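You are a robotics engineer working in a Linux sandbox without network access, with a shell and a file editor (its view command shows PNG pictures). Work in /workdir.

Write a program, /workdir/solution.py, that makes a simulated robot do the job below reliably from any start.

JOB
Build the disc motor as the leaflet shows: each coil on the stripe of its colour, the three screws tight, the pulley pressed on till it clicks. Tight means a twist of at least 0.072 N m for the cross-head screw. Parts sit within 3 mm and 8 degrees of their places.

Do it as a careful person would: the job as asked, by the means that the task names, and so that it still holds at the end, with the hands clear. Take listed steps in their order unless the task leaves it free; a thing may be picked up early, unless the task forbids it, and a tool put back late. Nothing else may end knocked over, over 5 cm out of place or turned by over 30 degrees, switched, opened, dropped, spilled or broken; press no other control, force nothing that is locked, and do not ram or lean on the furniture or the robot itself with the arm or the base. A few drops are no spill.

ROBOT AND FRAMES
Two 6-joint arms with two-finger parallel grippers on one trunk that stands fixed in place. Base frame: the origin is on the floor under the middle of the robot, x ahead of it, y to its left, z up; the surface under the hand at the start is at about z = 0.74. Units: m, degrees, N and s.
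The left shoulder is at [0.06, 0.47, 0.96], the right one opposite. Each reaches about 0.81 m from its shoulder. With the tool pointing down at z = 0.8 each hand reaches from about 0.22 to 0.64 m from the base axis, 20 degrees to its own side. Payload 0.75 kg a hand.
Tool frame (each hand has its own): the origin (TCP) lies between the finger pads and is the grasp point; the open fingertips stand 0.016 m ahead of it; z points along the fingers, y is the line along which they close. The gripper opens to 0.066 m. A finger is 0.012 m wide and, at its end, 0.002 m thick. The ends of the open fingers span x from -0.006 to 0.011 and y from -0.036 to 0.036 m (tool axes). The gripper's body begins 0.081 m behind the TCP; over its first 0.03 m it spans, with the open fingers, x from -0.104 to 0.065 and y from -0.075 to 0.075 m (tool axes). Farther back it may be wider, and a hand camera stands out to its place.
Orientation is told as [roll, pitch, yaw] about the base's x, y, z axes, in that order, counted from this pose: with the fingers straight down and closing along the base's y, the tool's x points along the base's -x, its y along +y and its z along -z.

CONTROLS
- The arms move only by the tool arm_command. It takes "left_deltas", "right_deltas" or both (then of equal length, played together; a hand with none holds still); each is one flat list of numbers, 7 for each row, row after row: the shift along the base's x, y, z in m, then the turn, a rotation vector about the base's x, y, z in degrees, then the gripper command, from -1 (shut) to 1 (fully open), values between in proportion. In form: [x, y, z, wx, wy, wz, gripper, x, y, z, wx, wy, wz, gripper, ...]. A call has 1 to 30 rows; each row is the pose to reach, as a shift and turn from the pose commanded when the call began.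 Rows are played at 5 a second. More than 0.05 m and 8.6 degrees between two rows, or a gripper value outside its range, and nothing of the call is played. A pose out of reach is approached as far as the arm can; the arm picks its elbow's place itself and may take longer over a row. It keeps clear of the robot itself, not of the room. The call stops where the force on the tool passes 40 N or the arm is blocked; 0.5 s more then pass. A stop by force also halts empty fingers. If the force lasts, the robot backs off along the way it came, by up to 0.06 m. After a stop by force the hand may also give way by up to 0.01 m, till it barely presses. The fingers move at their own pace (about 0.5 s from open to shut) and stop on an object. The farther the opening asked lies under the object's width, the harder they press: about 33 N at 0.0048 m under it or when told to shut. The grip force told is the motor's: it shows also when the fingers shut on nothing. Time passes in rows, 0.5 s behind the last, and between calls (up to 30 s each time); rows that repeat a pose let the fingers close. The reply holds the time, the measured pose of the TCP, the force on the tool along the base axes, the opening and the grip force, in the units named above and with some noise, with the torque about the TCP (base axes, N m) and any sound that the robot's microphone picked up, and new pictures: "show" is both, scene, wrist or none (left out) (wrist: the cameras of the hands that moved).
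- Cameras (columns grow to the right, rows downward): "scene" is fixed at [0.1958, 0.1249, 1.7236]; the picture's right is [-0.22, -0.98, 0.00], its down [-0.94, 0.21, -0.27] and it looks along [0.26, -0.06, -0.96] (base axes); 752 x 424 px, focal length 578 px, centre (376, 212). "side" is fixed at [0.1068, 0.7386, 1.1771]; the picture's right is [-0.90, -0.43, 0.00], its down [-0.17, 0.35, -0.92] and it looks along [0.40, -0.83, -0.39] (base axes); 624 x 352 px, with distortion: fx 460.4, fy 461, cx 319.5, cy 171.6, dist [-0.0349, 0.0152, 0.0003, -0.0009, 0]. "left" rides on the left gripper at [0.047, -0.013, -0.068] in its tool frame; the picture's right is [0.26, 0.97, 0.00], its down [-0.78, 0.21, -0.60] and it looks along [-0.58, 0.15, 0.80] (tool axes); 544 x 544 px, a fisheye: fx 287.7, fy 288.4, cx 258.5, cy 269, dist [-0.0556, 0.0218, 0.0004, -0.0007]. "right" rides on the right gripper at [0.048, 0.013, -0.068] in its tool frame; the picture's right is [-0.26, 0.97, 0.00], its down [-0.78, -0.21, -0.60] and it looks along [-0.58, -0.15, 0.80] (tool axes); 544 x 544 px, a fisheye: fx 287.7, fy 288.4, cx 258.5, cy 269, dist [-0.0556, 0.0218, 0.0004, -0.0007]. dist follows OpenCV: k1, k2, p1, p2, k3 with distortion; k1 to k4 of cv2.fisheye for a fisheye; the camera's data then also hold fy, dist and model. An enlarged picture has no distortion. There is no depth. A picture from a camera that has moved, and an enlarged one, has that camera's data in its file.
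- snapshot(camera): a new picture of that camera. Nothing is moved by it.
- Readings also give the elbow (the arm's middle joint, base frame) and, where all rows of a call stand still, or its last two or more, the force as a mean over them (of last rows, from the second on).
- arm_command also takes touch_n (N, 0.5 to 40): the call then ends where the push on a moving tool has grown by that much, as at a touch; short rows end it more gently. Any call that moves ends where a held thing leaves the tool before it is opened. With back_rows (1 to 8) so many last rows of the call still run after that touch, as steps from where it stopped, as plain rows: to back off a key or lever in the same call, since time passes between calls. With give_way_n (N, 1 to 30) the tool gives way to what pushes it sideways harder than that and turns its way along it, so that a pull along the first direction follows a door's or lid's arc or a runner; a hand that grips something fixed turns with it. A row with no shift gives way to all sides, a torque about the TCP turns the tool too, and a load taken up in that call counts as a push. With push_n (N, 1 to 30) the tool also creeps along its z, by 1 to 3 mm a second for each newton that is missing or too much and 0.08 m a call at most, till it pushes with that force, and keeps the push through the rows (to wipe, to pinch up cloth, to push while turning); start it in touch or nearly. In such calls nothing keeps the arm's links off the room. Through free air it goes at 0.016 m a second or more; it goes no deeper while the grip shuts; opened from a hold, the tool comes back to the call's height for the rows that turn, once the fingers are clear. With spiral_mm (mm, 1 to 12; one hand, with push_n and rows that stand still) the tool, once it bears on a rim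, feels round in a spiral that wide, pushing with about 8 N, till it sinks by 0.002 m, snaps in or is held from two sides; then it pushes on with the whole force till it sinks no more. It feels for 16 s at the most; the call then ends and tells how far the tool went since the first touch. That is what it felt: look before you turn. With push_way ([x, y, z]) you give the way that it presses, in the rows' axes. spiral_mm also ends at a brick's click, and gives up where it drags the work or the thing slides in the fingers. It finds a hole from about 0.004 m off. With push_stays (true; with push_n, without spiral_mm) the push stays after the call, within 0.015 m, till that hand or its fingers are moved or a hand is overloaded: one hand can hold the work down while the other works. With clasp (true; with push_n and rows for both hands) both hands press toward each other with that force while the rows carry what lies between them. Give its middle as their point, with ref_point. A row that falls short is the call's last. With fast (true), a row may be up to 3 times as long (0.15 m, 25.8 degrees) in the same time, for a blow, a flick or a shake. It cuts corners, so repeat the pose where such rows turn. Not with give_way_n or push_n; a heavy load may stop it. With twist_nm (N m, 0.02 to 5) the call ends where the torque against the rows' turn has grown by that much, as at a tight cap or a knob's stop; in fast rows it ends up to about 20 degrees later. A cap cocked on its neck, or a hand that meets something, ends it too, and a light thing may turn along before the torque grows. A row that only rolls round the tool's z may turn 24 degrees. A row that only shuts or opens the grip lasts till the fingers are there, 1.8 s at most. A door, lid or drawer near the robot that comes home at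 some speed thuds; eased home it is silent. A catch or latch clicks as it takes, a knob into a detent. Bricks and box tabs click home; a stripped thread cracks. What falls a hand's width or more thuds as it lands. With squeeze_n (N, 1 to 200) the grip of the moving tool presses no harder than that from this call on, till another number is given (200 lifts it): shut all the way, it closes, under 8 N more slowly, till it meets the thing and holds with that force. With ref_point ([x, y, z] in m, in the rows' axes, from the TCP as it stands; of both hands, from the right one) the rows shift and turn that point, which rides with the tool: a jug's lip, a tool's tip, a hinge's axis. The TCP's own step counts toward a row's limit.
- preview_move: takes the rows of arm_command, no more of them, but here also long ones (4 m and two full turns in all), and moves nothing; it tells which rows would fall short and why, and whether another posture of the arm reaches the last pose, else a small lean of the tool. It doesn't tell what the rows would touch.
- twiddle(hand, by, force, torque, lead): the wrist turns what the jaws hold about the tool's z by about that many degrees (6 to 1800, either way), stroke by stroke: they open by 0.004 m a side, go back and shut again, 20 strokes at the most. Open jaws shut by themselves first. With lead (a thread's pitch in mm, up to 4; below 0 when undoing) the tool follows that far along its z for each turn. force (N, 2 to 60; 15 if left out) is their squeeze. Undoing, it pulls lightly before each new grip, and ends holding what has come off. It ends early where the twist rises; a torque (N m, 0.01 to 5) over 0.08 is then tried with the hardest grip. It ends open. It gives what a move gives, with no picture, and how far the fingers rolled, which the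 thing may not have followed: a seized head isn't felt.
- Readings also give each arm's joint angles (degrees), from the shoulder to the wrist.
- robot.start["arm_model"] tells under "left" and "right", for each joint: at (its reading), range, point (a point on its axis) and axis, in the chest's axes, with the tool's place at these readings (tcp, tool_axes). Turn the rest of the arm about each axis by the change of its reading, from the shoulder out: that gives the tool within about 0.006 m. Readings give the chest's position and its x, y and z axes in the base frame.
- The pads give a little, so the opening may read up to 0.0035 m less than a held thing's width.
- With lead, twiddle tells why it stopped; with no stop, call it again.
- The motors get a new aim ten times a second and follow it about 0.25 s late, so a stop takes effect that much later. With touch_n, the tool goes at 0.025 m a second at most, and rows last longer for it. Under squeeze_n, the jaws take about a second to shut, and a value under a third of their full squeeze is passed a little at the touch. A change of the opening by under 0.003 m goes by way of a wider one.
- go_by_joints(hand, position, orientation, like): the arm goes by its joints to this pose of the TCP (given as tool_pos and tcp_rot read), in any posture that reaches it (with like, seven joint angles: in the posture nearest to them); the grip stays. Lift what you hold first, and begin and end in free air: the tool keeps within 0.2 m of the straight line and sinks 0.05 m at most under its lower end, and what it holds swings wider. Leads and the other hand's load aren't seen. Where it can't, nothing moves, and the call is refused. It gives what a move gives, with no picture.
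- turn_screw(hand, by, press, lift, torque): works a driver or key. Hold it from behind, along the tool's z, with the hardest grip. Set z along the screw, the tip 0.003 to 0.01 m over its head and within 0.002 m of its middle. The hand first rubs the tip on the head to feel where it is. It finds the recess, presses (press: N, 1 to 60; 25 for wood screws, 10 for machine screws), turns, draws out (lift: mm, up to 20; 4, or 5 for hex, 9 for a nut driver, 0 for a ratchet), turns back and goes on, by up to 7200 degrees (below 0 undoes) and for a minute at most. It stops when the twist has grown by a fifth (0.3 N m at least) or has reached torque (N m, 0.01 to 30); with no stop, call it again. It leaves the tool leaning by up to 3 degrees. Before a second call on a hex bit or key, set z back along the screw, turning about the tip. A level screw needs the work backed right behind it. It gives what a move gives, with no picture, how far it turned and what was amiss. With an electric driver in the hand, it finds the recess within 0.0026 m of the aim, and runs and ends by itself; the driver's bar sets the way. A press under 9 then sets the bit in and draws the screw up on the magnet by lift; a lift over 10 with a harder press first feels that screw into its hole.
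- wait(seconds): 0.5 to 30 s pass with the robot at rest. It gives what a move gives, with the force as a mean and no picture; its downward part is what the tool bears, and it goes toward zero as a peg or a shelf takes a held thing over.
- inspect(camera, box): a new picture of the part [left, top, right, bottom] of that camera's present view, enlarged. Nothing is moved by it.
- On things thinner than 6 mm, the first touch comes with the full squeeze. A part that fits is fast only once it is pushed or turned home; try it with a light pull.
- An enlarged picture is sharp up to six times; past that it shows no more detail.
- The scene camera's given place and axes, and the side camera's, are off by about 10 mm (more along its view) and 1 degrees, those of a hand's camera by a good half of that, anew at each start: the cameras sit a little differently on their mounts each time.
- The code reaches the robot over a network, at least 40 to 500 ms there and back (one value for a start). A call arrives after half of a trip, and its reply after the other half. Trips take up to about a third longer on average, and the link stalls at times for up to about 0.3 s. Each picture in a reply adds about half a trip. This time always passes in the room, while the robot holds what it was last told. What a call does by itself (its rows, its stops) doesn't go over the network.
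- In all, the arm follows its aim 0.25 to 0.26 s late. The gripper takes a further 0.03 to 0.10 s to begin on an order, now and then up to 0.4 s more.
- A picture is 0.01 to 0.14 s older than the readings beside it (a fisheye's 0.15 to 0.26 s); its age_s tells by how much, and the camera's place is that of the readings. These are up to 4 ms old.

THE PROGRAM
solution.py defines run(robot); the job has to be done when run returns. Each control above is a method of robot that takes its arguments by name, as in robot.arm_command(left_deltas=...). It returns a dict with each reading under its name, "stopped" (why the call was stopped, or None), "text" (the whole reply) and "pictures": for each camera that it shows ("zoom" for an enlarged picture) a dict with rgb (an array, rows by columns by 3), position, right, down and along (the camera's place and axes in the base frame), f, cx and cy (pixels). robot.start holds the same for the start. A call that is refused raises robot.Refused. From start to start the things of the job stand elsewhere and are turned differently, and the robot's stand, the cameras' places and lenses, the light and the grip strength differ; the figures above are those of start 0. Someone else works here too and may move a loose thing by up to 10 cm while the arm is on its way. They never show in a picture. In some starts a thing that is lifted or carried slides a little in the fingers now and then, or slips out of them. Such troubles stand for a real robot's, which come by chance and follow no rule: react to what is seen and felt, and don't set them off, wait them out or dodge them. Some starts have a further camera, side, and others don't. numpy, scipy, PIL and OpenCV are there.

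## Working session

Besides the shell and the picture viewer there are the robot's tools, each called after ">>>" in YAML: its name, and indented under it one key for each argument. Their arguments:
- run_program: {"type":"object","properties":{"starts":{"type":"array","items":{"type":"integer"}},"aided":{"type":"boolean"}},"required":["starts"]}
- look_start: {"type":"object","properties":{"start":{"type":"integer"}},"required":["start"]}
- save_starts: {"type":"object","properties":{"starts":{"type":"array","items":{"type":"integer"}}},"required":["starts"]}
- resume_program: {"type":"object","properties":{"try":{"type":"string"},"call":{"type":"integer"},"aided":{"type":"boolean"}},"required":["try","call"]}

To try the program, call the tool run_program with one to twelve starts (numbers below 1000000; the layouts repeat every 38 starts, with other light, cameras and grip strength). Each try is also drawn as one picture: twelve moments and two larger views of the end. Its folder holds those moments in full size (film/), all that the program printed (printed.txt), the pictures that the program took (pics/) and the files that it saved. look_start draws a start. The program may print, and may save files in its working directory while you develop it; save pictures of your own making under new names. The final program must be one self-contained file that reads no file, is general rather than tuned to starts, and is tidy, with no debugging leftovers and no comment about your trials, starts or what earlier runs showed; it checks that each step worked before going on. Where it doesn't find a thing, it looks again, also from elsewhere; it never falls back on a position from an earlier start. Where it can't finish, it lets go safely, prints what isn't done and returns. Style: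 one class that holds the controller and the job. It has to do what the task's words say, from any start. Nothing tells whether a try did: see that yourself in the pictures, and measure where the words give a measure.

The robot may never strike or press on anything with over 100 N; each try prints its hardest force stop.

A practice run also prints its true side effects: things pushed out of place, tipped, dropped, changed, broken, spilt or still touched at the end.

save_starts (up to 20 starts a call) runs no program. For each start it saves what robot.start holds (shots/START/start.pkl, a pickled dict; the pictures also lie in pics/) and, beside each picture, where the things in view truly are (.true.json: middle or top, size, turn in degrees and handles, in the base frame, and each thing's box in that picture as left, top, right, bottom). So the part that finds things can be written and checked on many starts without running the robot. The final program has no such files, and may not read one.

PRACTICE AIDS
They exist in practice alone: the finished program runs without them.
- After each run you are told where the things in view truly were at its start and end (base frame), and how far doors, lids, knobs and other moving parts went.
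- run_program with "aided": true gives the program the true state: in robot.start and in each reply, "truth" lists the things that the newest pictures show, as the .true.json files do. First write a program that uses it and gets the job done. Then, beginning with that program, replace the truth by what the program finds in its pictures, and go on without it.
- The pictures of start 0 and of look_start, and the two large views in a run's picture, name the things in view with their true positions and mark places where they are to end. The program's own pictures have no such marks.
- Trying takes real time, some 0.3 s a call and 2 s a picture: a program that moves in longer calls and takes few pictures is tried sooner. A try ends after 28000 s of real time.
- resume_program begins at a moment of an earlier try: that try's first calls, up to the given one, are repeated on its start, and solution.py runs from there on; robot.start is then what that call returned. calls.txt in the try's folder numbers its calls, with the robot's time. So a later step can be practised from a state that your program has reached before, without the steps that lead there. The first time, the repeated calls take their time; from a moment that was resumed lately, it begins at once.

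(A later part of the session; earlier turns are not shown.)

```bash
cd /workdir; cat src/n_look.py; cat src/b_view.py
```

```text
    # ------------------------------------------------------------------------------------------------ looking

    def look(self, arm, point=None, radius=None):
        """A picture from the hand's camera; with a point, one enlarged to that radius around it."""
        if point is None:
            picture = self.call("snapshot", camera=arm.hand)["pictures"][arm.hand]
        else:
            whole = make_view(self.robot.start["pictures"][arm.hand], 1)
            whole.at = tool_of(arm) @ true_camera(arm)
            half = int(np.clip(whole.focal[0] * radius / np.linalg.norm(point - whole.at[:3, 3]), 46, 170))
            u, v = np.clip(project(whole, point), half, whole.size - half).astype(int).tolist()
            picture = self.call("inspect", camera=arm.hand, box=[u - half, v - half, u + half, v + half])["pictures"]["zoom"]
        view = make_view(picture, arm.white)
        read = shifted(arm.read, view.told[:3, 3] - apply(arm.read, arm.camera[:3, 3]))
        view.arm, view.q, view.gap, view.lens = arm, joints(arm, read), arm.gap, inv(read @ arm.camera) @ view.told
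        return register(arm, view)

    def viewpoint(self, arm, point, distance, taste):
        """A pose from which the hand's camera has a point in plain sight, the best by taste(tool, joints)."""
        sight = true_camera(arm)[:3, 3] + unit((-0.22, -0.004 * arm.camera[1, 3], 1)) * distance
        options = []
        for aside, tilt, spin in product((0, -35, 35), range(-10, 70, 10), range(-150, 180, 30)):
            rot = tool_axes(heading(point - arm.shoulder) + aside, tilt, spin)
            tool = pose(rot, point - rot @ sight)
            q = joints_for(arm, tool)
            if freedom(q) > 5:
                options.append((strain(q) / 2 + taste(tool, q), tool))
        obstacles = self.obstacles([arm.held])
        for _, tool in sorted(options, key=lambda option: option[0]):
            if self.room(arm, tool, obstacles, OPEN) > 18:
                return tool
        return None

    def sight_fingers(self, arm, view):
        """Learns how the camera sits on the hand from the outline of the fingers."""
        known = any(s.q is None for s in arm.sightings)
        guesses = [view.tool @ pose(None, shift) for shift in product((0,) if known else range(-16, 17, 8), repeat=3)]
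        found = best_fit(finger_shape(view.gap), guesses, [view_with(view, screens=np.zeros((0, 3, 3)))], firmness(8, 1),
                         (3, 1.5, 0.8) if known else (6, 4, 3, 2, 1.3, 0.8), 300)
        self.note('fingers', arm.hand, found.score, found.count, offset(found.at, view.tool)[:3])
        if found.score > 0.6:
            arm.sightings.append(sighting(view, found, np.eye(4), firmness(0.3, 0.4)))

    def sight_base(self, arm, view, guess=None):
        """Fits the base and its board in a view, and learns the arm's errors from that."""
        shape, firm = base_shape(self.stripes), firmness(15, 4)
        found = fit(shape, self.base if guess is None else guess, [view], firm, (18, 9, 4, 2), 300)
        if found.score < 0.55 and span(view.at[:3, 3], self.base[:3, 3]) < 260:
            other = find_base(view)
            near = span(other.at[:3, 3], self.base[:3, 3]) < 60 and angle(other.at[:3, 0], self.base[:3, 0]) < 15
            found = other if near and other.score > found.score else found
        arm.sightings = [s for s in arm.sightings if s.q is not view.q]
        self.note('base', arm.hand, found.score, found.count, offset(found.at, self.base) * DEG)
        if found.score > 0.45 and found.count > 120:
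            found = fit(joined(shape, board_shape()), found.at, [view], firm, (4, 1.5), 900)
            arm.sightings.append(sighting(view, found, self.base, firmness(0.3, 0.15), view.q))
        calibrate(arm)

    def furnish(self, shape, step):
        """Takes note of something that stays where it is."""
        self.furniture, self.fixed = np.r_[self.furniture, shape.faces], np.r_[self.fixed, dots(shape, step)]

    def find_board(self):
        for x, y, tilt in ((330, 170, 5), (400, 260, 10), (300, 130, 15)):
            views = []
            for arm in self.arms:
                self.travel(arm, pose(tool_axes(0, tilt), (x, y * np.sign(arm.shoulder[1]), 1010)), OPEN)
            for arm in self.arms:
                view = self.look(arm)
                arm.white = view.white = rough_white(view)
                self.sight_fingers(arm, view)
                calibrate(arm)
                views.append(register(arm, view))
            finds = [find_base(view) for view in views]
            best = max(finds, key=lambda found: found.score * min(1, found.count / 250))
            if best.score > 0.4:
                self.base = spun(heading(best.at[:3, 0]), (*best.at[:2, 3], BOARD))
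                self.furnish(placed(joined(base_shape(), fixtures_shape()), self.base), 3)
                for view, found in zip(views, finds):
                    near = found.score > 0.4 and span(found.at[:3, 3], best.at[:3, 3]) < 60
                    self.sight_base(view.arm, view, found.at if near else None)
                return views
        raise RuntimeError("the motor's base is nowhere to be seen")

    def glance(self, arm, point, distance, spin=None, opening=OPEN):
        """Goes to take a picture of the place round a point, from above and with the wrist spun so if it can."""
        def taste(tool, q):
            spun_off = angle(tool[:3, 0], -X) / 40 if spin is None else (np.degrees(q[5]) - spin) / 25
            return (angle(tool[:3, 2], -UP) / 25) ** 2 + spun_off ** 2
        tool = self.viewpoint(arm, point, distance, taste)
        if tool is None:
            return []
        self.take_turn(arm)
        self.travel(arm, tool, opening)
        return [self.look(arm)]

    def rounds(self, arm):
        """The points that an arm looks at to see its half of the table."""
        side = np.sign(arm.shoulder[1])
        return [self.base[:3, 3] + (x, side * y, 0) for x, y in ((110, 90), (-120, 90), (-120, 280), (110, 280))]

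    def survey(self):
        """Calibrates both arms on the base, and takes pictures of all that lies on and around the board."""
        for arm in self.arms:
            self.take_over(arm)
        views = self.find_board()
        for arm in self.arms[::-1]:
            stops = [(self.base[:3, 3], 210, spin, opening) for spin, opening in ((-100, 30), (20, 10), (110, OPEN))]
            for k, stop in enumerate(stops + [(point, 270) for point in self.rounds(arm)]):
                for view in self.glance(arm, *stop):
                    if k < len(stops):
                        self.sight_fingers(arm, view)
                    self.sight_base(arm, view)
                    views.append(view)
            own = [register(arm, view) for view in views if view.arm is arm]
            arm.white = board_white(own, self.base)
            for view in own:
                self.sight_base(arm, register(arm, view))
        return [register(view.arm, view) for view in views]

    def take_stock(self, views):
        """Reads the stripes, and finds the leaflet and the parts."""
        self.stripes = read_stripes(views, self.base)
        self.steps = leaflet_steps(self.stripes)
        leaflet = find_leaflet(views, self.base)
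        if leaflet is not None:
            self.furnish(placed(leaflet_shape(), leaflet), 7)
        for thing in self.things:
            self.locate(thing.kind, views)

    def known_faces(self, without=None):
        parts = [apply(t.at, t.kind.shape.faces) for t in self.things if t.at is not None and t is not without]
        return np.concatenate([self.furniture] + parts)

    def locate(self, kind, views, doubted=()):
        """Finds missing parts of a kind in these views, but not at the doubted poses; tells if there were any."""
        missing = [t for t in self.things if t.kind is kind and t.at is None]
        taken = [t.at for t in self.things if t.kind is kind and t.at is not None] + list(doubted)
        poses = find_parts(views, self.base, kind, len(missing), self.known_faces(), taken) if missing else []
        for thing, at in zip(missing, poses):
            thing.at, thing.views = at, best_views(views, at[:3, 3], 4)
            self.note('found', kind.name, (inv(self.base) @ at)[:3, 3].round(), at[:3, 2])
        return bool(poses)

    def lose(self, thing, near):
        thing.at, thing.last = None, near[:3, 3]

    def search(self, thing, slots=()):
        """Looks for a part in a slot that it may have fallen into, round the place where it was last, and then all over the
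        table, from other sides each time."""
        self.searches += 1
        views, turned = [], (0, 70, -70)[self.searches % 3]
        doubted = [at for at in self.misses if sum(span(at[:3, 3], other[:3, 3]) < 10 for other in self.misses) > 1]
        tours = [[(arm, point, turned) for point in self.rounds(arm)] for arm in self.arms]
        if thing.last is not None:
            arm, last = min(self.arms, key=lambda arm: span(arm.shoulder, thing.last)), thing.last
            tours.insert(0, [(arm, np.r_[last[:2], BOARD], turned / 2 + spin) for spin in (-70, 70)])
            for slot in slots:
                point = apply(self.base, slot.seat[:3, 3])
                if slot.kind is thing.kind and thing.at is None and span(point, last) < 25 and self.glance(arm, point, 130, turned):
                    self.check(arm, thing, slot, self.sight_work(arm), 0.5)
                    thing.last = last
        for tour in tours if thing.at is None else ():
            for arm, point, spin in tour:
                views += self.glance(arm, point, 270, spin)
            if self.locate(thing.kind, views, doubted):
                break
        if thing.at is None:
            self.misses = []
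            raise RuntimeError("a %s is nowhere to be seen" % thing.kind.name)
# ---------------------------------------------------------------------------------------------------- pictures

ANY, RED, YELLOW, BLUE, ORANGE, BRASS, DARK, WIRE, PLAIN, GREEN = range(10)


def make_view(picture, white):
    """A picture with its lens, the told place of its camera and the believed one. White is the board's colour."""
    u, _, vt = np.linalg.svd(np.c_[picture["right"], picture["down"], picture["along"]])
    told = pose(u @ vt, np.array(picture["position"]) * 1000)
    rgb = np.array(picture["rgb"], np.float32)
    return Record(rgb=cv2.GaussianBlur(rgb, (0, 0), 0.8), told=told, at=told, white=white, screens=np.zeros((0, 3, 3)),
                  focal=np.array([picture["f"], picture.get("fy", picture["f"])], float),
                  centre=np.array([picture["cx"], picture["cy"]], float) - 0.5, size=np.array(rgb.shape[1::-1]),
                  fisheye=picture.get("model") == "fisheye", dist=np.r_[picture.get("dist", []), np.zeros(4)][:4])


def view_with(view, **changes):
    return Record(**{**vars(view), **changes})


def bend(view, r):
    k, square = view.dist, r * r
    return r * (1 + square * (k[0] + square * (k[1] + square * (k[2] + square * k[3])))) if view.fisheye else r


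def project(view, points):
    c = (np.asarray(points, float) - view.at[:3, 3]) @ view.at[:3, :3]
    side = np.maximum(np.hypot(c[..., 0], c[..., 1]), 1e-9)
    r = np.arctan2(side, c[..., 2]) if view.fisheye else side / np.maximum(c[..., 2], 1e-3)
    return c[..., :2] * (bend(view, np.minimum(r, 1.8)) / side)[..., None] * view.focal + view.centre


def rays(view, pixels):
    q = (np.asarray(pixels, float) - view.centre) / view.focal
    r = seen = np.maximum(np.linalg.norm(q, axis=-1), 1e-9)
    for _ in range(5):
        r = r * seen / bend(view, r)
    theta = r if view.fisheye else np.arctan(r)
    return np.concatenate([q * (np.sin(theta) / seen)[..., None], np.cos(theta)[..., None]], -1) @ view.at[:3, :3].T


def on_level(view, pixels, z):
    d = rays(view, pixels)
    return view.at[:3, 3] + d * ((z - view.at[2, 3]) / np.minimum(d[..., 2], -1e-3))[..., None]


def in_frame(view, pixels, margin=4):
    inside = np.all((pixels >= margin) & (pixels <= view.size - 1 - margin), axis=-1)
    if view.fisheye:
        inside &= np.linalg.norm(pixels - view.centre, axis=-1) < view.focal[0] - margin
    return inside


def sample(image, pixels):
    """The image's values at a two-dimensional array of pixels."""
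    return cv2.remap(image, np.asarray(pixels, np.float32), None, cv2.INTER_LINEAR, borderMode=cv2.BORDER_REPLICATE)


def suits(rgb, paint):
    """How well colours (1 is the board's grey) suit a paint, from 0 to 1."""
    r, g, b = rgb[..., 0], rgb[..., 1], rgb[..., 2]
    top = np.maximum(np.maximum(r, g), b) + 0.05
    if paint == RED:
        return ramp((r - g) / top, 0.2, 0.42) * ramp((g - b) / top, 0.22, 0.1)
    if paint == YELLOW:
        return ramp((g - b) / top, 0.15, 0.4) * ramp(g / (r + 0.02), 0.62, 0.72) * ramp(r / (g + 0.02), 0.8, 0.95)
    if paint == BLUE:
        return ramp((b - g) / top, 0.12, 0.3) * ramp((b - r) / top, 0.2, 0.4)
    if paint == ORANGE:
        return ramp((r - g) / top, 0.22, 0.36) * ramp((g - b) / top, 0.12, 0.22)
    if paint == BRASS:
        return ramp((g - b) / top, 0.15, 0.35)
    if paint == DARK:
        return ramp(top, 0.95, 0.65) * ramp((g - r) / top, 0.45, 0.25)
    if paint == WIRE:
        return ramp((g - b) / top, 0.05, 0.2) * ramp((r - g) / top, 0.05, 0.22)
    if paint == PLAIN:
        return ramp((top - np.minimum(np.minimum(r, g), b)) / top, 0.42, 0.25)
    if paint == GREEN:
        return ramp((g - r) / top, 0.3, 0.5) * ramp((b - r) / top, 0.2, 0.4) * ramp((b - g) / top, 0.25, 0.1)
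    return np.ones_like(r)


# ---------------------------------------------------------------------------------------------------- shapes


def ring(radius, z, n=32, at=(0, 0), half=(99, 99)):
    """Points on a level circle, cut off by a rectangle of the given half sizes."""
    a = np.arange(n) * 2 * np.pi / n
    way = np.c_[np.cos(a), np.sin(a)]
    reach = np.minimum(radius, (np.array(half) / np.maximum(abs(way), 1e-9)).min(1))
    return np.c_[at[:2] + reach[:, None] * way, np.full(n, float(z))]


def oblong(x0, x1, y0, y1, z):
    return np.array([[x0, y0, z], [x1, y0, z], [x1, y1, z], [x0, y1, z]], float)


def surface(faces=(), paint=ANY):
    """A shape: painted triangles, and edges with the normals and paints of the faces on their two sides."""
    faces = np.reshape(faces, (-1, 3, 3))
    faces = faces[np.linalg.norm(np.cross(faces[:, 1] - faces[:, 0], faces[:, 2] - faces[:, 0]), axis=1) > 1e-6]
    return Record(faces=faces, paint=np.full(len(faces), paint), ends=np.zeros((0, 2, 3)), normals=np.zeros((0, 2, 3)),
                  sides=np.zeros((0, 2), int), sharp=np.zeros(0, bool))


def edges(a, b, normals, sides, sharp):
    keep, out = np.linalg.norm(a - b, axis=1) > 1e-6, surface()
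    out.ends, out.normals = np.stack([a, b], 1)[keep], np.stack(normals, 1)[keep]
    out.sides, out.sharp = np.tile(sides, (keep.sum(), 1)), np.broadcast_to(sharp, keep.shape)[keep]
    return out


def joined(*shapes):
    return Record(**{key: np.concatenate([getattr(s, key) for s in shapes]) for key in vars(shapes[0])})


def placed(shape, t):
    return Record(**{**vars(shape), "faces": apply(t, shape.faces), "ends": apply(t, shape.ends),
                     "normals": shape.normals @ t[:3, :3].T})


def loft(rings, paints, quiet=()):
    """Rings run anticlockwise, from the underside round the outside to the top; quiet ones show only in outline."""
    v = np.array(rings, float)
    w = np.roll(v, -1, axis=1)
    normal = unit(np.cross(w[1:] - v[:-1], v[1:] - w[:-1]))
    paints, pieces = np.broadcast_to(paints, len(v) - 1), []
    for k, paint in enumerate(paints):
        pieces.append(surface([np.stack([v[k], w[k], w[k + 1]], 1), np.stack([v[k], w[k + 1], v[k + 1]], 1)], paint))
        before = np.roll(normal[k], 1, axis=0)
        crease = (before * normal[k]).sum(1)
        if crease.min() < 0.99999:
            pieces.append(edges(v[k], v[k + 1], (before, normal[k]), (paint, paint), crease < 0.5))
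    for k in range(len(v)):
        lo, hi = max(k - 1, 0), min(k, len(v) - 2)
        pieces.append(edges(v[k], w[k], (normal[hi], normal[lo]), (paints[hi], paints[lo]), k not in quiet))
    return joined(*pieces)


def lathe(profile, paints, n=32, at=(0, 0), quiet=(0,)):
    return loft([ring(r, z, n, at) for r, z in profile], paints, quiet)


def block(x0, x1, y0, y1, z0, z1, paint=ANY):
    x, y = (x0 + x1) / 2, (y0 + y1) / 2
    return loft([oblong(x, x, y, y, z0), oblong(x0, x1, y0, y1, z0), oblong(x0, x1, y0, y1, z1), oblong(x, x, y, y, z1)],
                paint)


def mark(v, paint, around):
    """A flat four-cornered mark on a surface that faces up."""
    up = np.tile(UP, (4, 1))
    return joined(surface([v[[0, 1, 2]], v[[0, 2, 3]]], paint), edges(v, np.roll(v, -1, 0), (up, up), (paint, around), True))


def outline(shape, eye, step):
    """Points about a step apart on the edges that an eye may see, as edge numbers and shares of their length."""
    sight = unit(eye - shape.ends.mean(1))
    facing = np.einsum("ikj,ij->ik", shape.normals, sight)
    used = np.flatnonzero((facing[:, 0] * facing[:, 1] < 0) | (shape.sharp & (facing.min(1) > 0.08)))
    length = np.linalg.norm(np.cross(shape.ends[used, 1] - shape.ends[used, 0], sight[used]), axis=1)
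    run = np.r_[0, np.cumsum(length)]
    marks = np.arange(step / 2, run[-1], step)
    k = np.searchsorted(run, marks) - 1
    return used[k], (marks - run[k]) / length[k]


def cast(faces, eye, ways):
    """For each ray from the eye, the distance to the first face that it meets, and that face's number."""
    a, b, c = (faces[:, k] - eye for k in range(3))
    normal = np.cross(b - a, c - a)
    level = (a * normal).sum(1)
    front = np.flatnonzero(level < 0)
    a, b, c, normal, level = a[front], b[front], c[front], normal[front], level[front]
    inside = np.ones((len(ways), len(front)), bool)
    for p, q in ((a, b), (b, c), (c, a)):
        inside &= ways.astype(np.float32) @ unit(np.cross(p, q)).T.astype(np.float32) <= 1e-7
    i, j = np.nonzero(inside)
    reach = level[j] / np.minimum((ways[i] * normal[j]).sum(1), -1e-12)
    order = np.argsort(-reach)
    far, hit = np.full(len(ways), np.inf), np.zeros(len(ways), int)
    far[i[order]], hit[i[order]] = reach[order], front[j[order]]
    return far, hit


def unhidden(faces, eye, points, slack=0.6):
    far = np.linalg.norm(points - eye, axis=1)
    return cast(faces, eye, (points - eye) / far[:, None])[0] > far - slack


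# ---------------------------------------------------------------------------------------------------- fitting


def trace(shape, at, view, search, count):
    """Points on the edges of a shape as a view should show them, each with the steps in colour found across it."""
    eye = apply(inv(at), view.at[:3, 3])
    edge, share = outline(shape, eye, 0.5)
    along = shape.ends[edge, 1] - shape.ends[edge, 0]
    local = shape.ends[edge, 0] + share[:, None] * along
    pixels = project(view, apply(at, local))
    keep = np.flatnonzero(in_frame(view, pixels))
    keep = keep[np.linspace(0, len(keep) - 1, min(len(keep), int(1.6 * count))).astype(int)]
    keep = keep[unhidden(np.r_[shape.faces, apply(inv(at), view.screens)], eye, local[keep])]
    if len(keep) < 8:
        return None
    edge, local, pixels = edge[keep], local[keep], pixels[keep]
    along = unit(project(view, apply(at, local + 0.05 * unit(along[keep]))) - pixels)
    across = np.c_[along[:, 1], -along[:, 0]]
    steps = np.arange(-search - 4, search + 5)
    grid = pixels[:, None] + steps[None, :, None] * across[:, None]
    profile = sum(sample(view.rgb, grid + k * along[:, None]) for k in (-1.5, 0, 1.5)) / 3
    slope = (profile[:, 2:] - profile[:, :-2]) / np.sqrt((profile[:, 1:-1].mean(2, keepdims=True) + 25) / 125)
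    grey = slope.mean(2)
    step = np.sqrt(grey ** 2 + 2 * ((slope - grey[..., None]) ** 2).mean(2))
    left, mid, right = step[:, 2:-4], step[:, 3:-3], step[:, 4:-2]
    peak = (mid >= left) & (mid > right)
    found = steps[4:-4] + np.where(peak, 0.5 * (left - right) / np.minimum(left - 2 * mid + right, -1e-6), 0)
    strength = np.where(peak, mid ** 2 / (mid ** 2 + 64), 0)
    sides = np.where(np.einsum("ikj,ij->ik", shape.normals[edge], eye - local) > 0, shape.sides[edge], ANY)
    odds = np.ones_like(strength)
    for k, part in enumerate((profile[:, 7:-1], profile[:, 1:-7])):
        for paint in set(sides[:, k]) - {ANY}:
            odds[sides[:, k] == paint] *= suits(part[sides[:, k] == paint] / view.white, paint)
    return Record(view=view, edge=edge, share=share[keep], local=local, pixels=pixels, across=across, found=found,
                  search=search, strength=strength * (0.15 + 0.85 * odds))


def pulls(traced, at, spread):
    """How strongly each step in colour draws its point when the shape is at this pose, and how far off it is."""
    moved = ((project(traced.view, apply(at, traced.local)) - traced.pixels) * traced.across).sum(1)
    miss = traced.found - moved[:, None]
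    return traced.strength * np.exp(-0.5 * (miss / spread) ** 2), miss


def slopes(traced, at):
    points = apply(at, traced.local)
    moved = project(traced.view, points + 0.01 * np.r_[np.zeros((1, 3)), np.eye(3)][:, None])
    d = ((moved[1:] - moved[0]) * traced.across).sum(2).T * 100
    return np.c_[d, np.cross(points - at[:3, 3], d)]


def fit(shape, guess, views, firm, searches, count=200, prior=None):
    """The pose at which a shape's edges lie on those in the views, held by a prior. Searches tells, pass by pass,
    how many mm from the guess they are looked for."""
    at, prior = guess, guess if prior is None else prior
    for search in searches:
        traces = [trace(shape, at, view, int(np.clip(search * view.focal[0] / np.linalg.norm(at[:3, 3] - view.at[:3, 3]), 3, 60)),
                        count) for view in views]
        traces = [t for t in traces if t]
        if not traces:
            return Record(at=guess, score=0.0, count=0, info=np.zeros((6, 6)))
        rates = [slopes(t, at) for t in traces]
        for share in np.geomspace(1 / 2, 1 / 7, 6):
            info, push = np.zeros((6, 6)), np.zeros(6)
            for traced, rate in zip(traces, rates):
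                spread = max(0.8, traced.search * share)
                pull, miss = pulls(traced, at, spread)
                total = pull.sum(1)
                weighted = rate.T / (total + 0.15) * min(1.0, 120 / len(total)) / spread ** 2
                info += weighted * total @ rate
                push += weighted @ (pull * miss).sum(1)
            at = nudge(at, np.linalg.solve(info + firm, push + firm @ offset(prior, at)))
    support = np.concatenate([pulls(t, at, max(1.0, t.search / 7))[0].max(1) for t in traces])
    return Record(at=at, score=support.mean(), count=len(support), info=info)


def likeness(shape, at, view):
    """How well the colours in a view suit a shape's paints inside its outline, and stop there."""
    pixels = project(view, apply(at, shape.faces[:, 0]))
    middle, half = (pixels.max(0) + pixels.min(0)) / 2, np.ptp(pixels, axis=0) * 0.6
    pixels = middle + half * grid_of(np.linspace(-1, 1, 20), np.linspace(-1, 1, 20), 0)[..., :2]
    rgb, ways = sample(view.rgb, pixels).reshape(-1, 3) / view.white, rays(view, pixels).reshape(-1, 3)
    far, hit = cast(apply(at, shape.faces), view.at[:3, 3], ways)
    seen = cast(view.screens, view.at[:3, 3], ways)[0] >= np.minimum(far, np.linalg.norm(at[:3, 3] - view.at[:3, 3]))
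    good, count = 0.0, 10.0
    for paint in set(shape.paint) - {ANY}:
        inside, suited = seen & np.isfinite(far) & (shape.paint[hit] == paint), suits(rgb, paint)
        good += suited[inside].sum()
        count += inside.sum() + suited[seen & np.isinf(far)].sum() * (paint not in (PLAIN, DARK))
    return good / count


def best_fit(shape, guesses, views, firm, searches, count=200, merit=None):
    """Fits many guesses roughly, and fewer and fewer of them more finely. Firm may be a function of the guess, and merit
    gives a fit its score where the edges alone shouldn't."""
    tries = [Record(prior=guess, at=guess, firm=firm(guess) if callable(firm) else firm) for guess in guesses]
    for search in searches:
        rough = count if search == searches[-1] else count // 2
        for one in tries:
            vars(one).update(vars(fit(shape, one.at, views, one.firm, (search,), rough, one.prior)))
            one.score = merit(one) if merit and views else one.score
        tries = sorted(tries, key=lambda one: -one.score)[:max(2, len(tries) // 2)]
    return tries[0]
```

```bash
cd /workdir; cat src/o_plan.py src/p_take.py src/s_job.py
```

```text
    # ------------------------------------------------------------------------------------------------ planning

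    def effort(self, arm, tool):
        """What it costs to work at a pose. An arm that is nearly stretched shakes, and has no reach to spare."""
        if tool[2, 2] > -0.3:
            return math.inf
        q = joints_for(arm, tool)
        stretch = max(0, 30 - math.degrees(q[2])) / 3
        return strain(q) + stretch ** 2 + (angle(tool[:3, 2], -UP) / 30) ** 2 if freedom(q) > 0 else math.inf

    def crowding(self, tool, gap, obstacles):
        """What it costs that the hand comes near to things at a pose and on its way there."""
        near, least = clearance(self.base, obstacles, tool, gap), np.array([-0.5, 2]) - self.leeway
        if all(near > least):
            near = np.minimum(near, clearance(self.base, obstacles, tool @ pose(None, -UP * 15), gap))
        return (max(0, 3.5 - near[0]) / 1.5) ** 2 + (max(0, 12 - near[1]) / 4) ** 2 if all(near > least) else math.inf

    def seatings(self, slot):
        """Gives the ways in which an arm can take a part, held so, to a slot. A narrow mouth should be seen from above."""
        def endings(arm, hold):
            ends = [Record(slot=slot, seat=self.base @ slot.seat @ spun(way)) for way in turns(slot.kind)]
            for end in ends:
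                end.tool = shifted(end.seat, UP * end.slot.until) @ inv(hold)
                end.cost = self.effort(arm, end.tool)
                if slot.mouth and end.cost < math.inf:
                    end.cost += (max(0, angle(apply(end.tool, arm.camera[:3, 3]) - end.seat[:3, 3], UP) - 52) / 5) ** 2
            return ends
        return endings

    def reach(self, arm, point, tilt):
        rot = tool_axes(heading(point - arm.shoulder), tilt)
        return self.effort(arm, pose(rot, point - rot @ TIP))

    def free_spots(self, thing, seat, arm):
        """Places with room to set a thing down, and what it costs for this arm to take it on from there to a seat."""
        kind, obstacles = thing.kind, self.obstacles([thing])
        points = apply(self.base, grid_of(np.arange(-145, 100, 20), np.arange(-380, 400, 20), 0)).reshape(-1, 3)
        points[:, 2] = ground(self.base, points)
        foot = 20 if kind is ROTOR else kind.radius
        room = np.minimum(*(cKDTree(some[:, :2]).query(points[:, :2])[0] - size
                            for some, size in ((obstacles, foot), (obstacles[obstacles[:, 2] > BOARD + 15], kind.radius))))
        free = (room > 14) & (abs(off_board(self.base, points)) > foot + 8)
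        seated = {tilt: self.reach(arm, seat + UP * kind.top, tilt) for tilt in (5, 15, 25, 35)}
        spots = [Record(point=point, cost=min(self.reach(arm, point + UP * kind.top * 1.5, tilt) / 2 + min(cost, 12)
                                              for tilt, cost in seated.items()) + (max(0, 40 - spare) / 15) ** 2)
                 for point, spare in zip(points[free], room[free])]
        return [spot for spot in spots if spot.cost < 30 and span(spot.point, thing.at[:3, 3]) > 30]

    def stagings(self, thing, slot, taker):
        """Gives the ways in which an arm can set a part, held so, down where and how the taker can go on with it: upright,
        or lying with its top towards the taker."""
        kind, tables = thing.kind, {}
        spots = self.free_spots(thing, apply(self.base, slot.seat[:3, 3]), taker)
        rots = np.array([tool_axes(way, tilt) for way in range(0, 360, 15) for tilt in range(-50, 55, 5)])
        for arm in self.arms:
            tables[arm.hand] = chosen = []
            for spot in sorted(spots, key=lambda spot: spot.cost + min(self.reach(arm, spot.point + UP * kind.top * 1.5, t) for t in (10, 30))):
                if len(chosen) < 5 and all(span(spot.point, other.point) > 50 for other, _ in chosen):
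                    chosen.append((spot, np.array([self.effort(arm, pose(rot, spot.point + UP * (kind.top + 15))) for rot in rots])))

        def endings(arm, hold):
            axes, ends = rots @ hold[:3, 2], []
            tilts = np.degrees(np.arccos(np.clip(abs(axes[:, 2]) if kind.flips else axes[:, 2], -1, 1)))
            for spot, efforts in tables[arm.hand]:
                towards = axes @ unit((taker.shoulder - spot.point) * (1, 1, 0))
                lying = 11 + 6 * (1 - (abs(towards) if kind.flips else towards)) + ((tilts - 90) / 12) ** 2
                outlook = np.where(tilts <= kind.rights, (tilts / 24) ** 2, np.where(kind.lies & (abs(tilts - 90) < 20), lying, np.inf))
                costs = spot.cost + efforts / 2 + outlook
                for k in np.argsort(costs)[:6]:
                    seat = resting(self.base, kind, rots[k] @ hold[:3, :3], spot.point)
                    ends.append(Record(slot=None, seat=seat, tool=shifted(seat, UP) @ inv(hold), cost=costs[k], onward=spot.cost))
            return ends
        return endings

    def ending(self, ends, gap, obstacles):
        return cheapest(ends, lambda end: self.crowding(end.tool, gap + 5, obstacles), 14)

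    def plan(self, thing, endings, pitches, skews=((0, 0),), without=None):
        """The best way to take a thing up and bring it to one of the endings, if there is any."""
        kind, obstacles, options = thing.kind, self.obstacles([thing, without]), []
        for arm, grip, pitch in product(self.arms, kind.grips, range(-pitches, pitches + 1, 5)):
            tools = [thing.at @ spun(way) @ holding(grip, pitch, *skew) for way in turns(kind) for skew in skews]
            efforts = [max(self.effort(arm, shifted(tool, UP * rise)) for rise in kind.rises) for tool in tools]
            takes = [Record(cost=effort / 2 + (14 - play) / 8, tool=tool, opening=grip.width + play + np.max(skews) / 5)
                     for tool, effort in zip(tools, efforts) if effort < 40 for play in (14, 8)]
            if takes:
                hold = right_way_up(kind, inv(holding(grip, pitch)), -UP)
                ends = endings(arm, hold)
                least = min(take.cost for take in takes) + min([end.cost for end in ends] + [math.inf])
                options.append(Record(cost=least + min(abs(pitch) / 40, 1.6) ** 2 + grip.cost, least=least, arm=arm, grip=grip,
                                      hold=hold, takes=takes, ends=ends, endings=endings, thing=thing))

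        def extra(option):
            option.take = cheapest(option.takes, lambda take: self.crowding(take.tool, take.opening, obstacles), 14 * len(skews))
            if option.take.cost == math.inf:
                return math.inf
            option.end = self.ending(option.ends, option.grip.width, obstacles)
            return option.take.cost + option.end.cost - option.least
        return cheapest(options, extra, 150)

    def relay(self, thing, slot, taker, skews):
        """The best way to bring a thing to a free spot, with the cost of the way on from there."""
        kind = thing.kind
        plan = self.plan(thing, self.stagings(thing, slot, taker), 120 if kind.lies else kind.pitches, skews)
        if plan.cost < math.inf:
            there = Record(kind=kind, at=settled(self.base, kind, plan.end.seat))
            onward = self.plan(there, self.seatings(slot), kind.pitches, without=thing).cost
            plan.cost += min(onward, 25 + plan.end.onward) - plan.end.onward + 2 + 6 * thing.relays + 20 * (kind.rights < 10)
        return plan

    def best_plan(self, thing, slot):
        """Straight to its slot where that is easy, else by way of a free spot; with a skew grip if nothing else will do."""
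        twists = (0, 13, -13, 25, -25) if thing.kind.period else (0, 7)
        for skews in ([(0, 0)], [(14, 0), (-14, 0)], [(26, 0), (-26, 0)], list(product((0, 8, -8, 19, -19, 33, -33), twists))):
            plan = self.plan(thing, self.seatings(slot), thing.kind.pitches, skews)
            if plan.cost > 7:
                plan = min([plan] + [self.relay(thing, slot, arm, skews) for arm in self.arms], key=lambda plan: plan.cost)
            if plan.cost < math.inf:
                break
        return plan

    def next_plan(self, things, slots):
        """Shares the things out among the slots at the least cost in all, and gives the easiest of those plans."""
        plans = np.array([[self.best_plan(thing, slot) if slot.kind is thing.kind and thing.at is not None else Record(cost=math.inf)
                           for slot in slots] for thing in things])
        chosen = linear_sum_assignment([[min(plan.cost, 1000) for plan in row] for row in plans])
        return min(plans[chosen], key=lambda plan: plan.cost)

    # ------------------------------------------------------------------------------------------------ taking

    def examine(self, arm, thing):
        """Where a loose part is, as the hand sees it from close by; None if it isn't near where it was."""
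        kind, before = thing.kind, thing.at
        view = self.look(arm, before[:3, 3], kind.radius + 16)
        view = view_with(view, screens=np.r_[view.screens, self.known_faces(thing)])
        beside = [at for at in around(before, 3, 3) if span(at[:3, 3], before[:3, 3]) < 10]
        anyhow = [at @ spun(spin) for at in (before, before @ pose(turn(X, 1))) for spin in kind.spins]
        anyhow += [resting(self.base, kind, rot, before[:3, 3]) for rot in attitudes(kind)]
        found = Record(score=0.0)
        for guesses, reach in (([before @ spun(spin) for spin in kind.spins[:2]], 2), (beside, 0.8), (anyhow, min(kind.blob / 2, 12))):
            other = recognise([view], kind, guesses, reach, thing.views)
            found = other if other.score > found.score + 0.02 else found
            self.note('examine', reach, kind.name, arm.hand, other.score, other.count, (other.at - before)[:3, 3], other.at[:3, 2])
            if found.score > 0.68:
                break
        if found.score < kind.sure:
            return None
        thing.views = thing.views[-4:] + [view]
        return lined_up(kind, right_way_up(kind, found.at, before[:3, 2]), before)

    def widest(self, arm, tool, obstacles, least):
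        """The widest opening, of at least so much, for which there is room at a pose."""
        return next((gap for gap in (OPEN, 52, 40) if gap > least and self.room(arm, tool, obstacles, gap) > 5), least)

    def take(self, plan):
        """Picks a part up as planned, unless it turns out to lie otherwise; tells whether it did."""
        arm, thing, kind = plan.arm, plan.thing, plan.thing.kind
        obstacles, nearest = self.obstacles([thing]), apply(inv(plan.take.tool) @ thing.at, kind.hull.corners)[:, 2].min()
        over = self.backed(arm, plan.take.tool, np.clip(TIP[2] - nearest + 18, 28, 46))
        self.take_turn(arm)
        self.travel(arm, over, self.widest(arm, over, obstacles, plan.take.opening))
        seen = self.examine(arm, thing)
        if seen is None:
            self.misses.append(thing.at)
            self.lose(thing, thing.at)
            return False
        tool, change = seen @ inv(thing.at) @ plan.take.tool, offset(seen, thing.at)
        rest = resting(self.base, kind, seen[:3, :3], seen[:3, 3])
        thing.at = rest if rest[2, 3] > seen[2, 3] - 3 else seen
        spare = min(clearance(self.base, obstacles, shifted(tool, (thing.at - seen)[:3, 3]), plan.take.opening)) + self.leeway
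        doubtful = np.linalg.norm(change[:3]) > 10 or np.linalg.norm(change[3:]) > 0.15 or spare < -1.5
        thing.rethinks = (thing.rethinks + 1) * doubtful
        if 0 < thing.rethinks < 3 or spare < -4 or freedom(joints_for(arm, tool)) < -3:
            return False
        point, thing.rethinks = TIP - UP * plan.grip.depth, 0
        self.glide(arm, shifted(tool, UP * 0.5), opening=plan.take.opening)
        self.settle(arm, point, apply(tool, point), 1.0 if kind is SCREW else 1.5, (-1.6, 1.2), 4)
        self.note(' at grip', (apply(tool_of(arm), point) - apply(tool, point)), offset(tool_of(arm), tool)[3:] * 57.3)
        self.grip(arm, plan.grip.width + 3, 0, squeeze_n=200)
        self.note(' gap', arm.gap, plan.grip.width, self.reply[arm.hand + '_finger_force'])
        if arm.gap < 0.6 * plan.grip.width:
            self.grip(arm, plan.take.opening)
            self.glide(arm, over, 18)
            raise RuntimeError("the fingers missed the %s" % kind.name)
        arm.held, arm.hold = thing, shifted(plan.hold, (inv(tool_of(arm)) @ tool)[:3, 3] * (1, 0, 1))
        thing.at = lined_up(kind, right_way_up(kind, thing.at, (tool @ plan.hold)[:3, 2]), tool @ plan.hold)
        self.glide(arm, true_tool(arm, self.lifted(arm, tool_of(arm), tool[2, 3] + max(30, *kind.rises))))
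        self.note(' gap', arm.gap, plan.grip.width)
        return True

    def sight_hold(self, arm, nearby=None):
        """Measures how the hand holds its part, of which faces nearby may hide some. Gives the close view, and whether the
        part was made out in it."""
        kind = arm.held.kind
        close = self.look(arm, apply(tool_of(arm), arm.hold[:3, 3]), kind.radius + 6)
        view = close if nearby is None else view_with(close, screens=np.r_[close.screens, nearby])
        pivot = pose(None, TIP - UP * 3)
        near = [(0, 0, 0), (4, 0, 1.5), (-4, 0, 1.5), (4, 0, -1.5), (-4, 0, -1.5), (12, 0, 0), (-12, 0, 0)]
        for moves in (near, list(product((0, -15, 15, -35, 35, -60, 60), (0, -4, 4), (0, -5, 5, 10)))):
            guesses = [view.tool @ pivot @ pose(turn(Y, pitch), (x, 0, z)) @ inv(pivot) @ arm.hold for pitch, x, z in moves]
            firm = firmness((2, 0.7, 2), np.array((2, 4, 2)) * (1 if moves is near else 2.5), view.tool[:3, :3])
            found = best_fit(kind.shape, guesses, [view], firm, (3, 1.6, 0.9) if moves is near else (4, 3, 2, 1.4, 0.9), 400)
            self.note(' hold', found.score, found.count, offset(inv(view.tool) @ found.at, arm.hold) * DEG)
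            if found.score > 0.5:
                break
        if found.score > 0.3:
            arm.hold = inv(view.tool) @ found.at
        return close, found.score > 0.25

    # ------------------------------------------------------------------------------------------------ the job

    def open_points(self, slots):
        return [slot for slot in slots if slot.thing is None or slot.kind in (SCREW, PULLEY) and not slot.fast]

    def fasten(self, slots):
        if slots[0].kind is PULLEY:
            return self.press(slots[0])
        high = [slot for slot in slots if slot.cross is None]
        return self.run_down(high[0]) if high else self.tighten(slots)

    def advance(self, slots):
        """Does the next thing that a step of the leaflet needs."""
        for arm in self.arms:
            if arm.held:
                self.put_aside(arm)
        empty = [slot for slot in slots if slot.thing is None]
        if not empty:
            return self.fasten(self.open_points(slots))
        things = [thing for thing in self.things if not thing.fitted and any(slot.kind is thing.kind for slot in empty)]
        plan, missing = self.next_plan(things, empty), [thing for thing in things if thing.at is None]
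        if missing and (plan.cost == math.inf or missing[0].last is not None):
            return self.search(missing[0], empty)
        if plan.cost == math.inf:
            self.leeway = min(self.leeway + 2.5, 5)
            self.lose(things[0], things[0].at)
            raise RuntimeError("no grip is found for the %s" % things[0].kind.name)
        self.note('PLAN', plan.thing.kind.name, plan.arm.hand, plan.cost, (inv(self.base) @ plan.thing.at)[:3, 3].round(), 'tilt', int(angle(plan.thing.at[:3, 2], UP)), 'w', plan.grip.width, np.degrees(joints_for(plan.arm, plan.take.tool)).round(), np.degrees(joints_for(plan.arm, plan.end.tool)).round(), plan.end.slot.name if plan.end.slot else (inv(self.base) @ plan.end.seat)[:3, 3].round())
        if self.take(plan):
            self.deliver(plan)
            self.leeway = 0.0

    def complete(self, slots):
        """Works at a step of the leaflet till it is done, taking setbacks as they come."""
        for _ in range(10 + 6 * len(slots)):
            if not self.open_points(slots):
                return
            try:
                self.advance(slots)
            except Exception as setback:
                print("Setback:", setback)
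        if self.open_points(slots):
            raise RuntimeError("too many setbacks")

    def withdraw(self):
        """Sets down whatever is still held, and takes both hands away from the work."""
        for arm in sorted(self.arms, key=lambda arm: arm.held is None) * 2:
            try:
                if arm.held:
                    self.put_aside(arm)
                self.park(arm)
            except Exception as setback:
                print("Setback:", setback)

    def build(self):
        try:
            self.take_stock(self.survey())
            for slots in self.steps + [[self.holder]]:
                self.complete(slots)
        except Exception as failure:
            print("Giving up:", failure)
        self.withdraw()
        left = [slot.name + (" (in, but not fast)" if slot.thing else "") for slot in self.open_points(sum(self.steps, []) + [self.holder])]
        print("Not done: " + ", ".join(left) if left else "The motor is built.")
```

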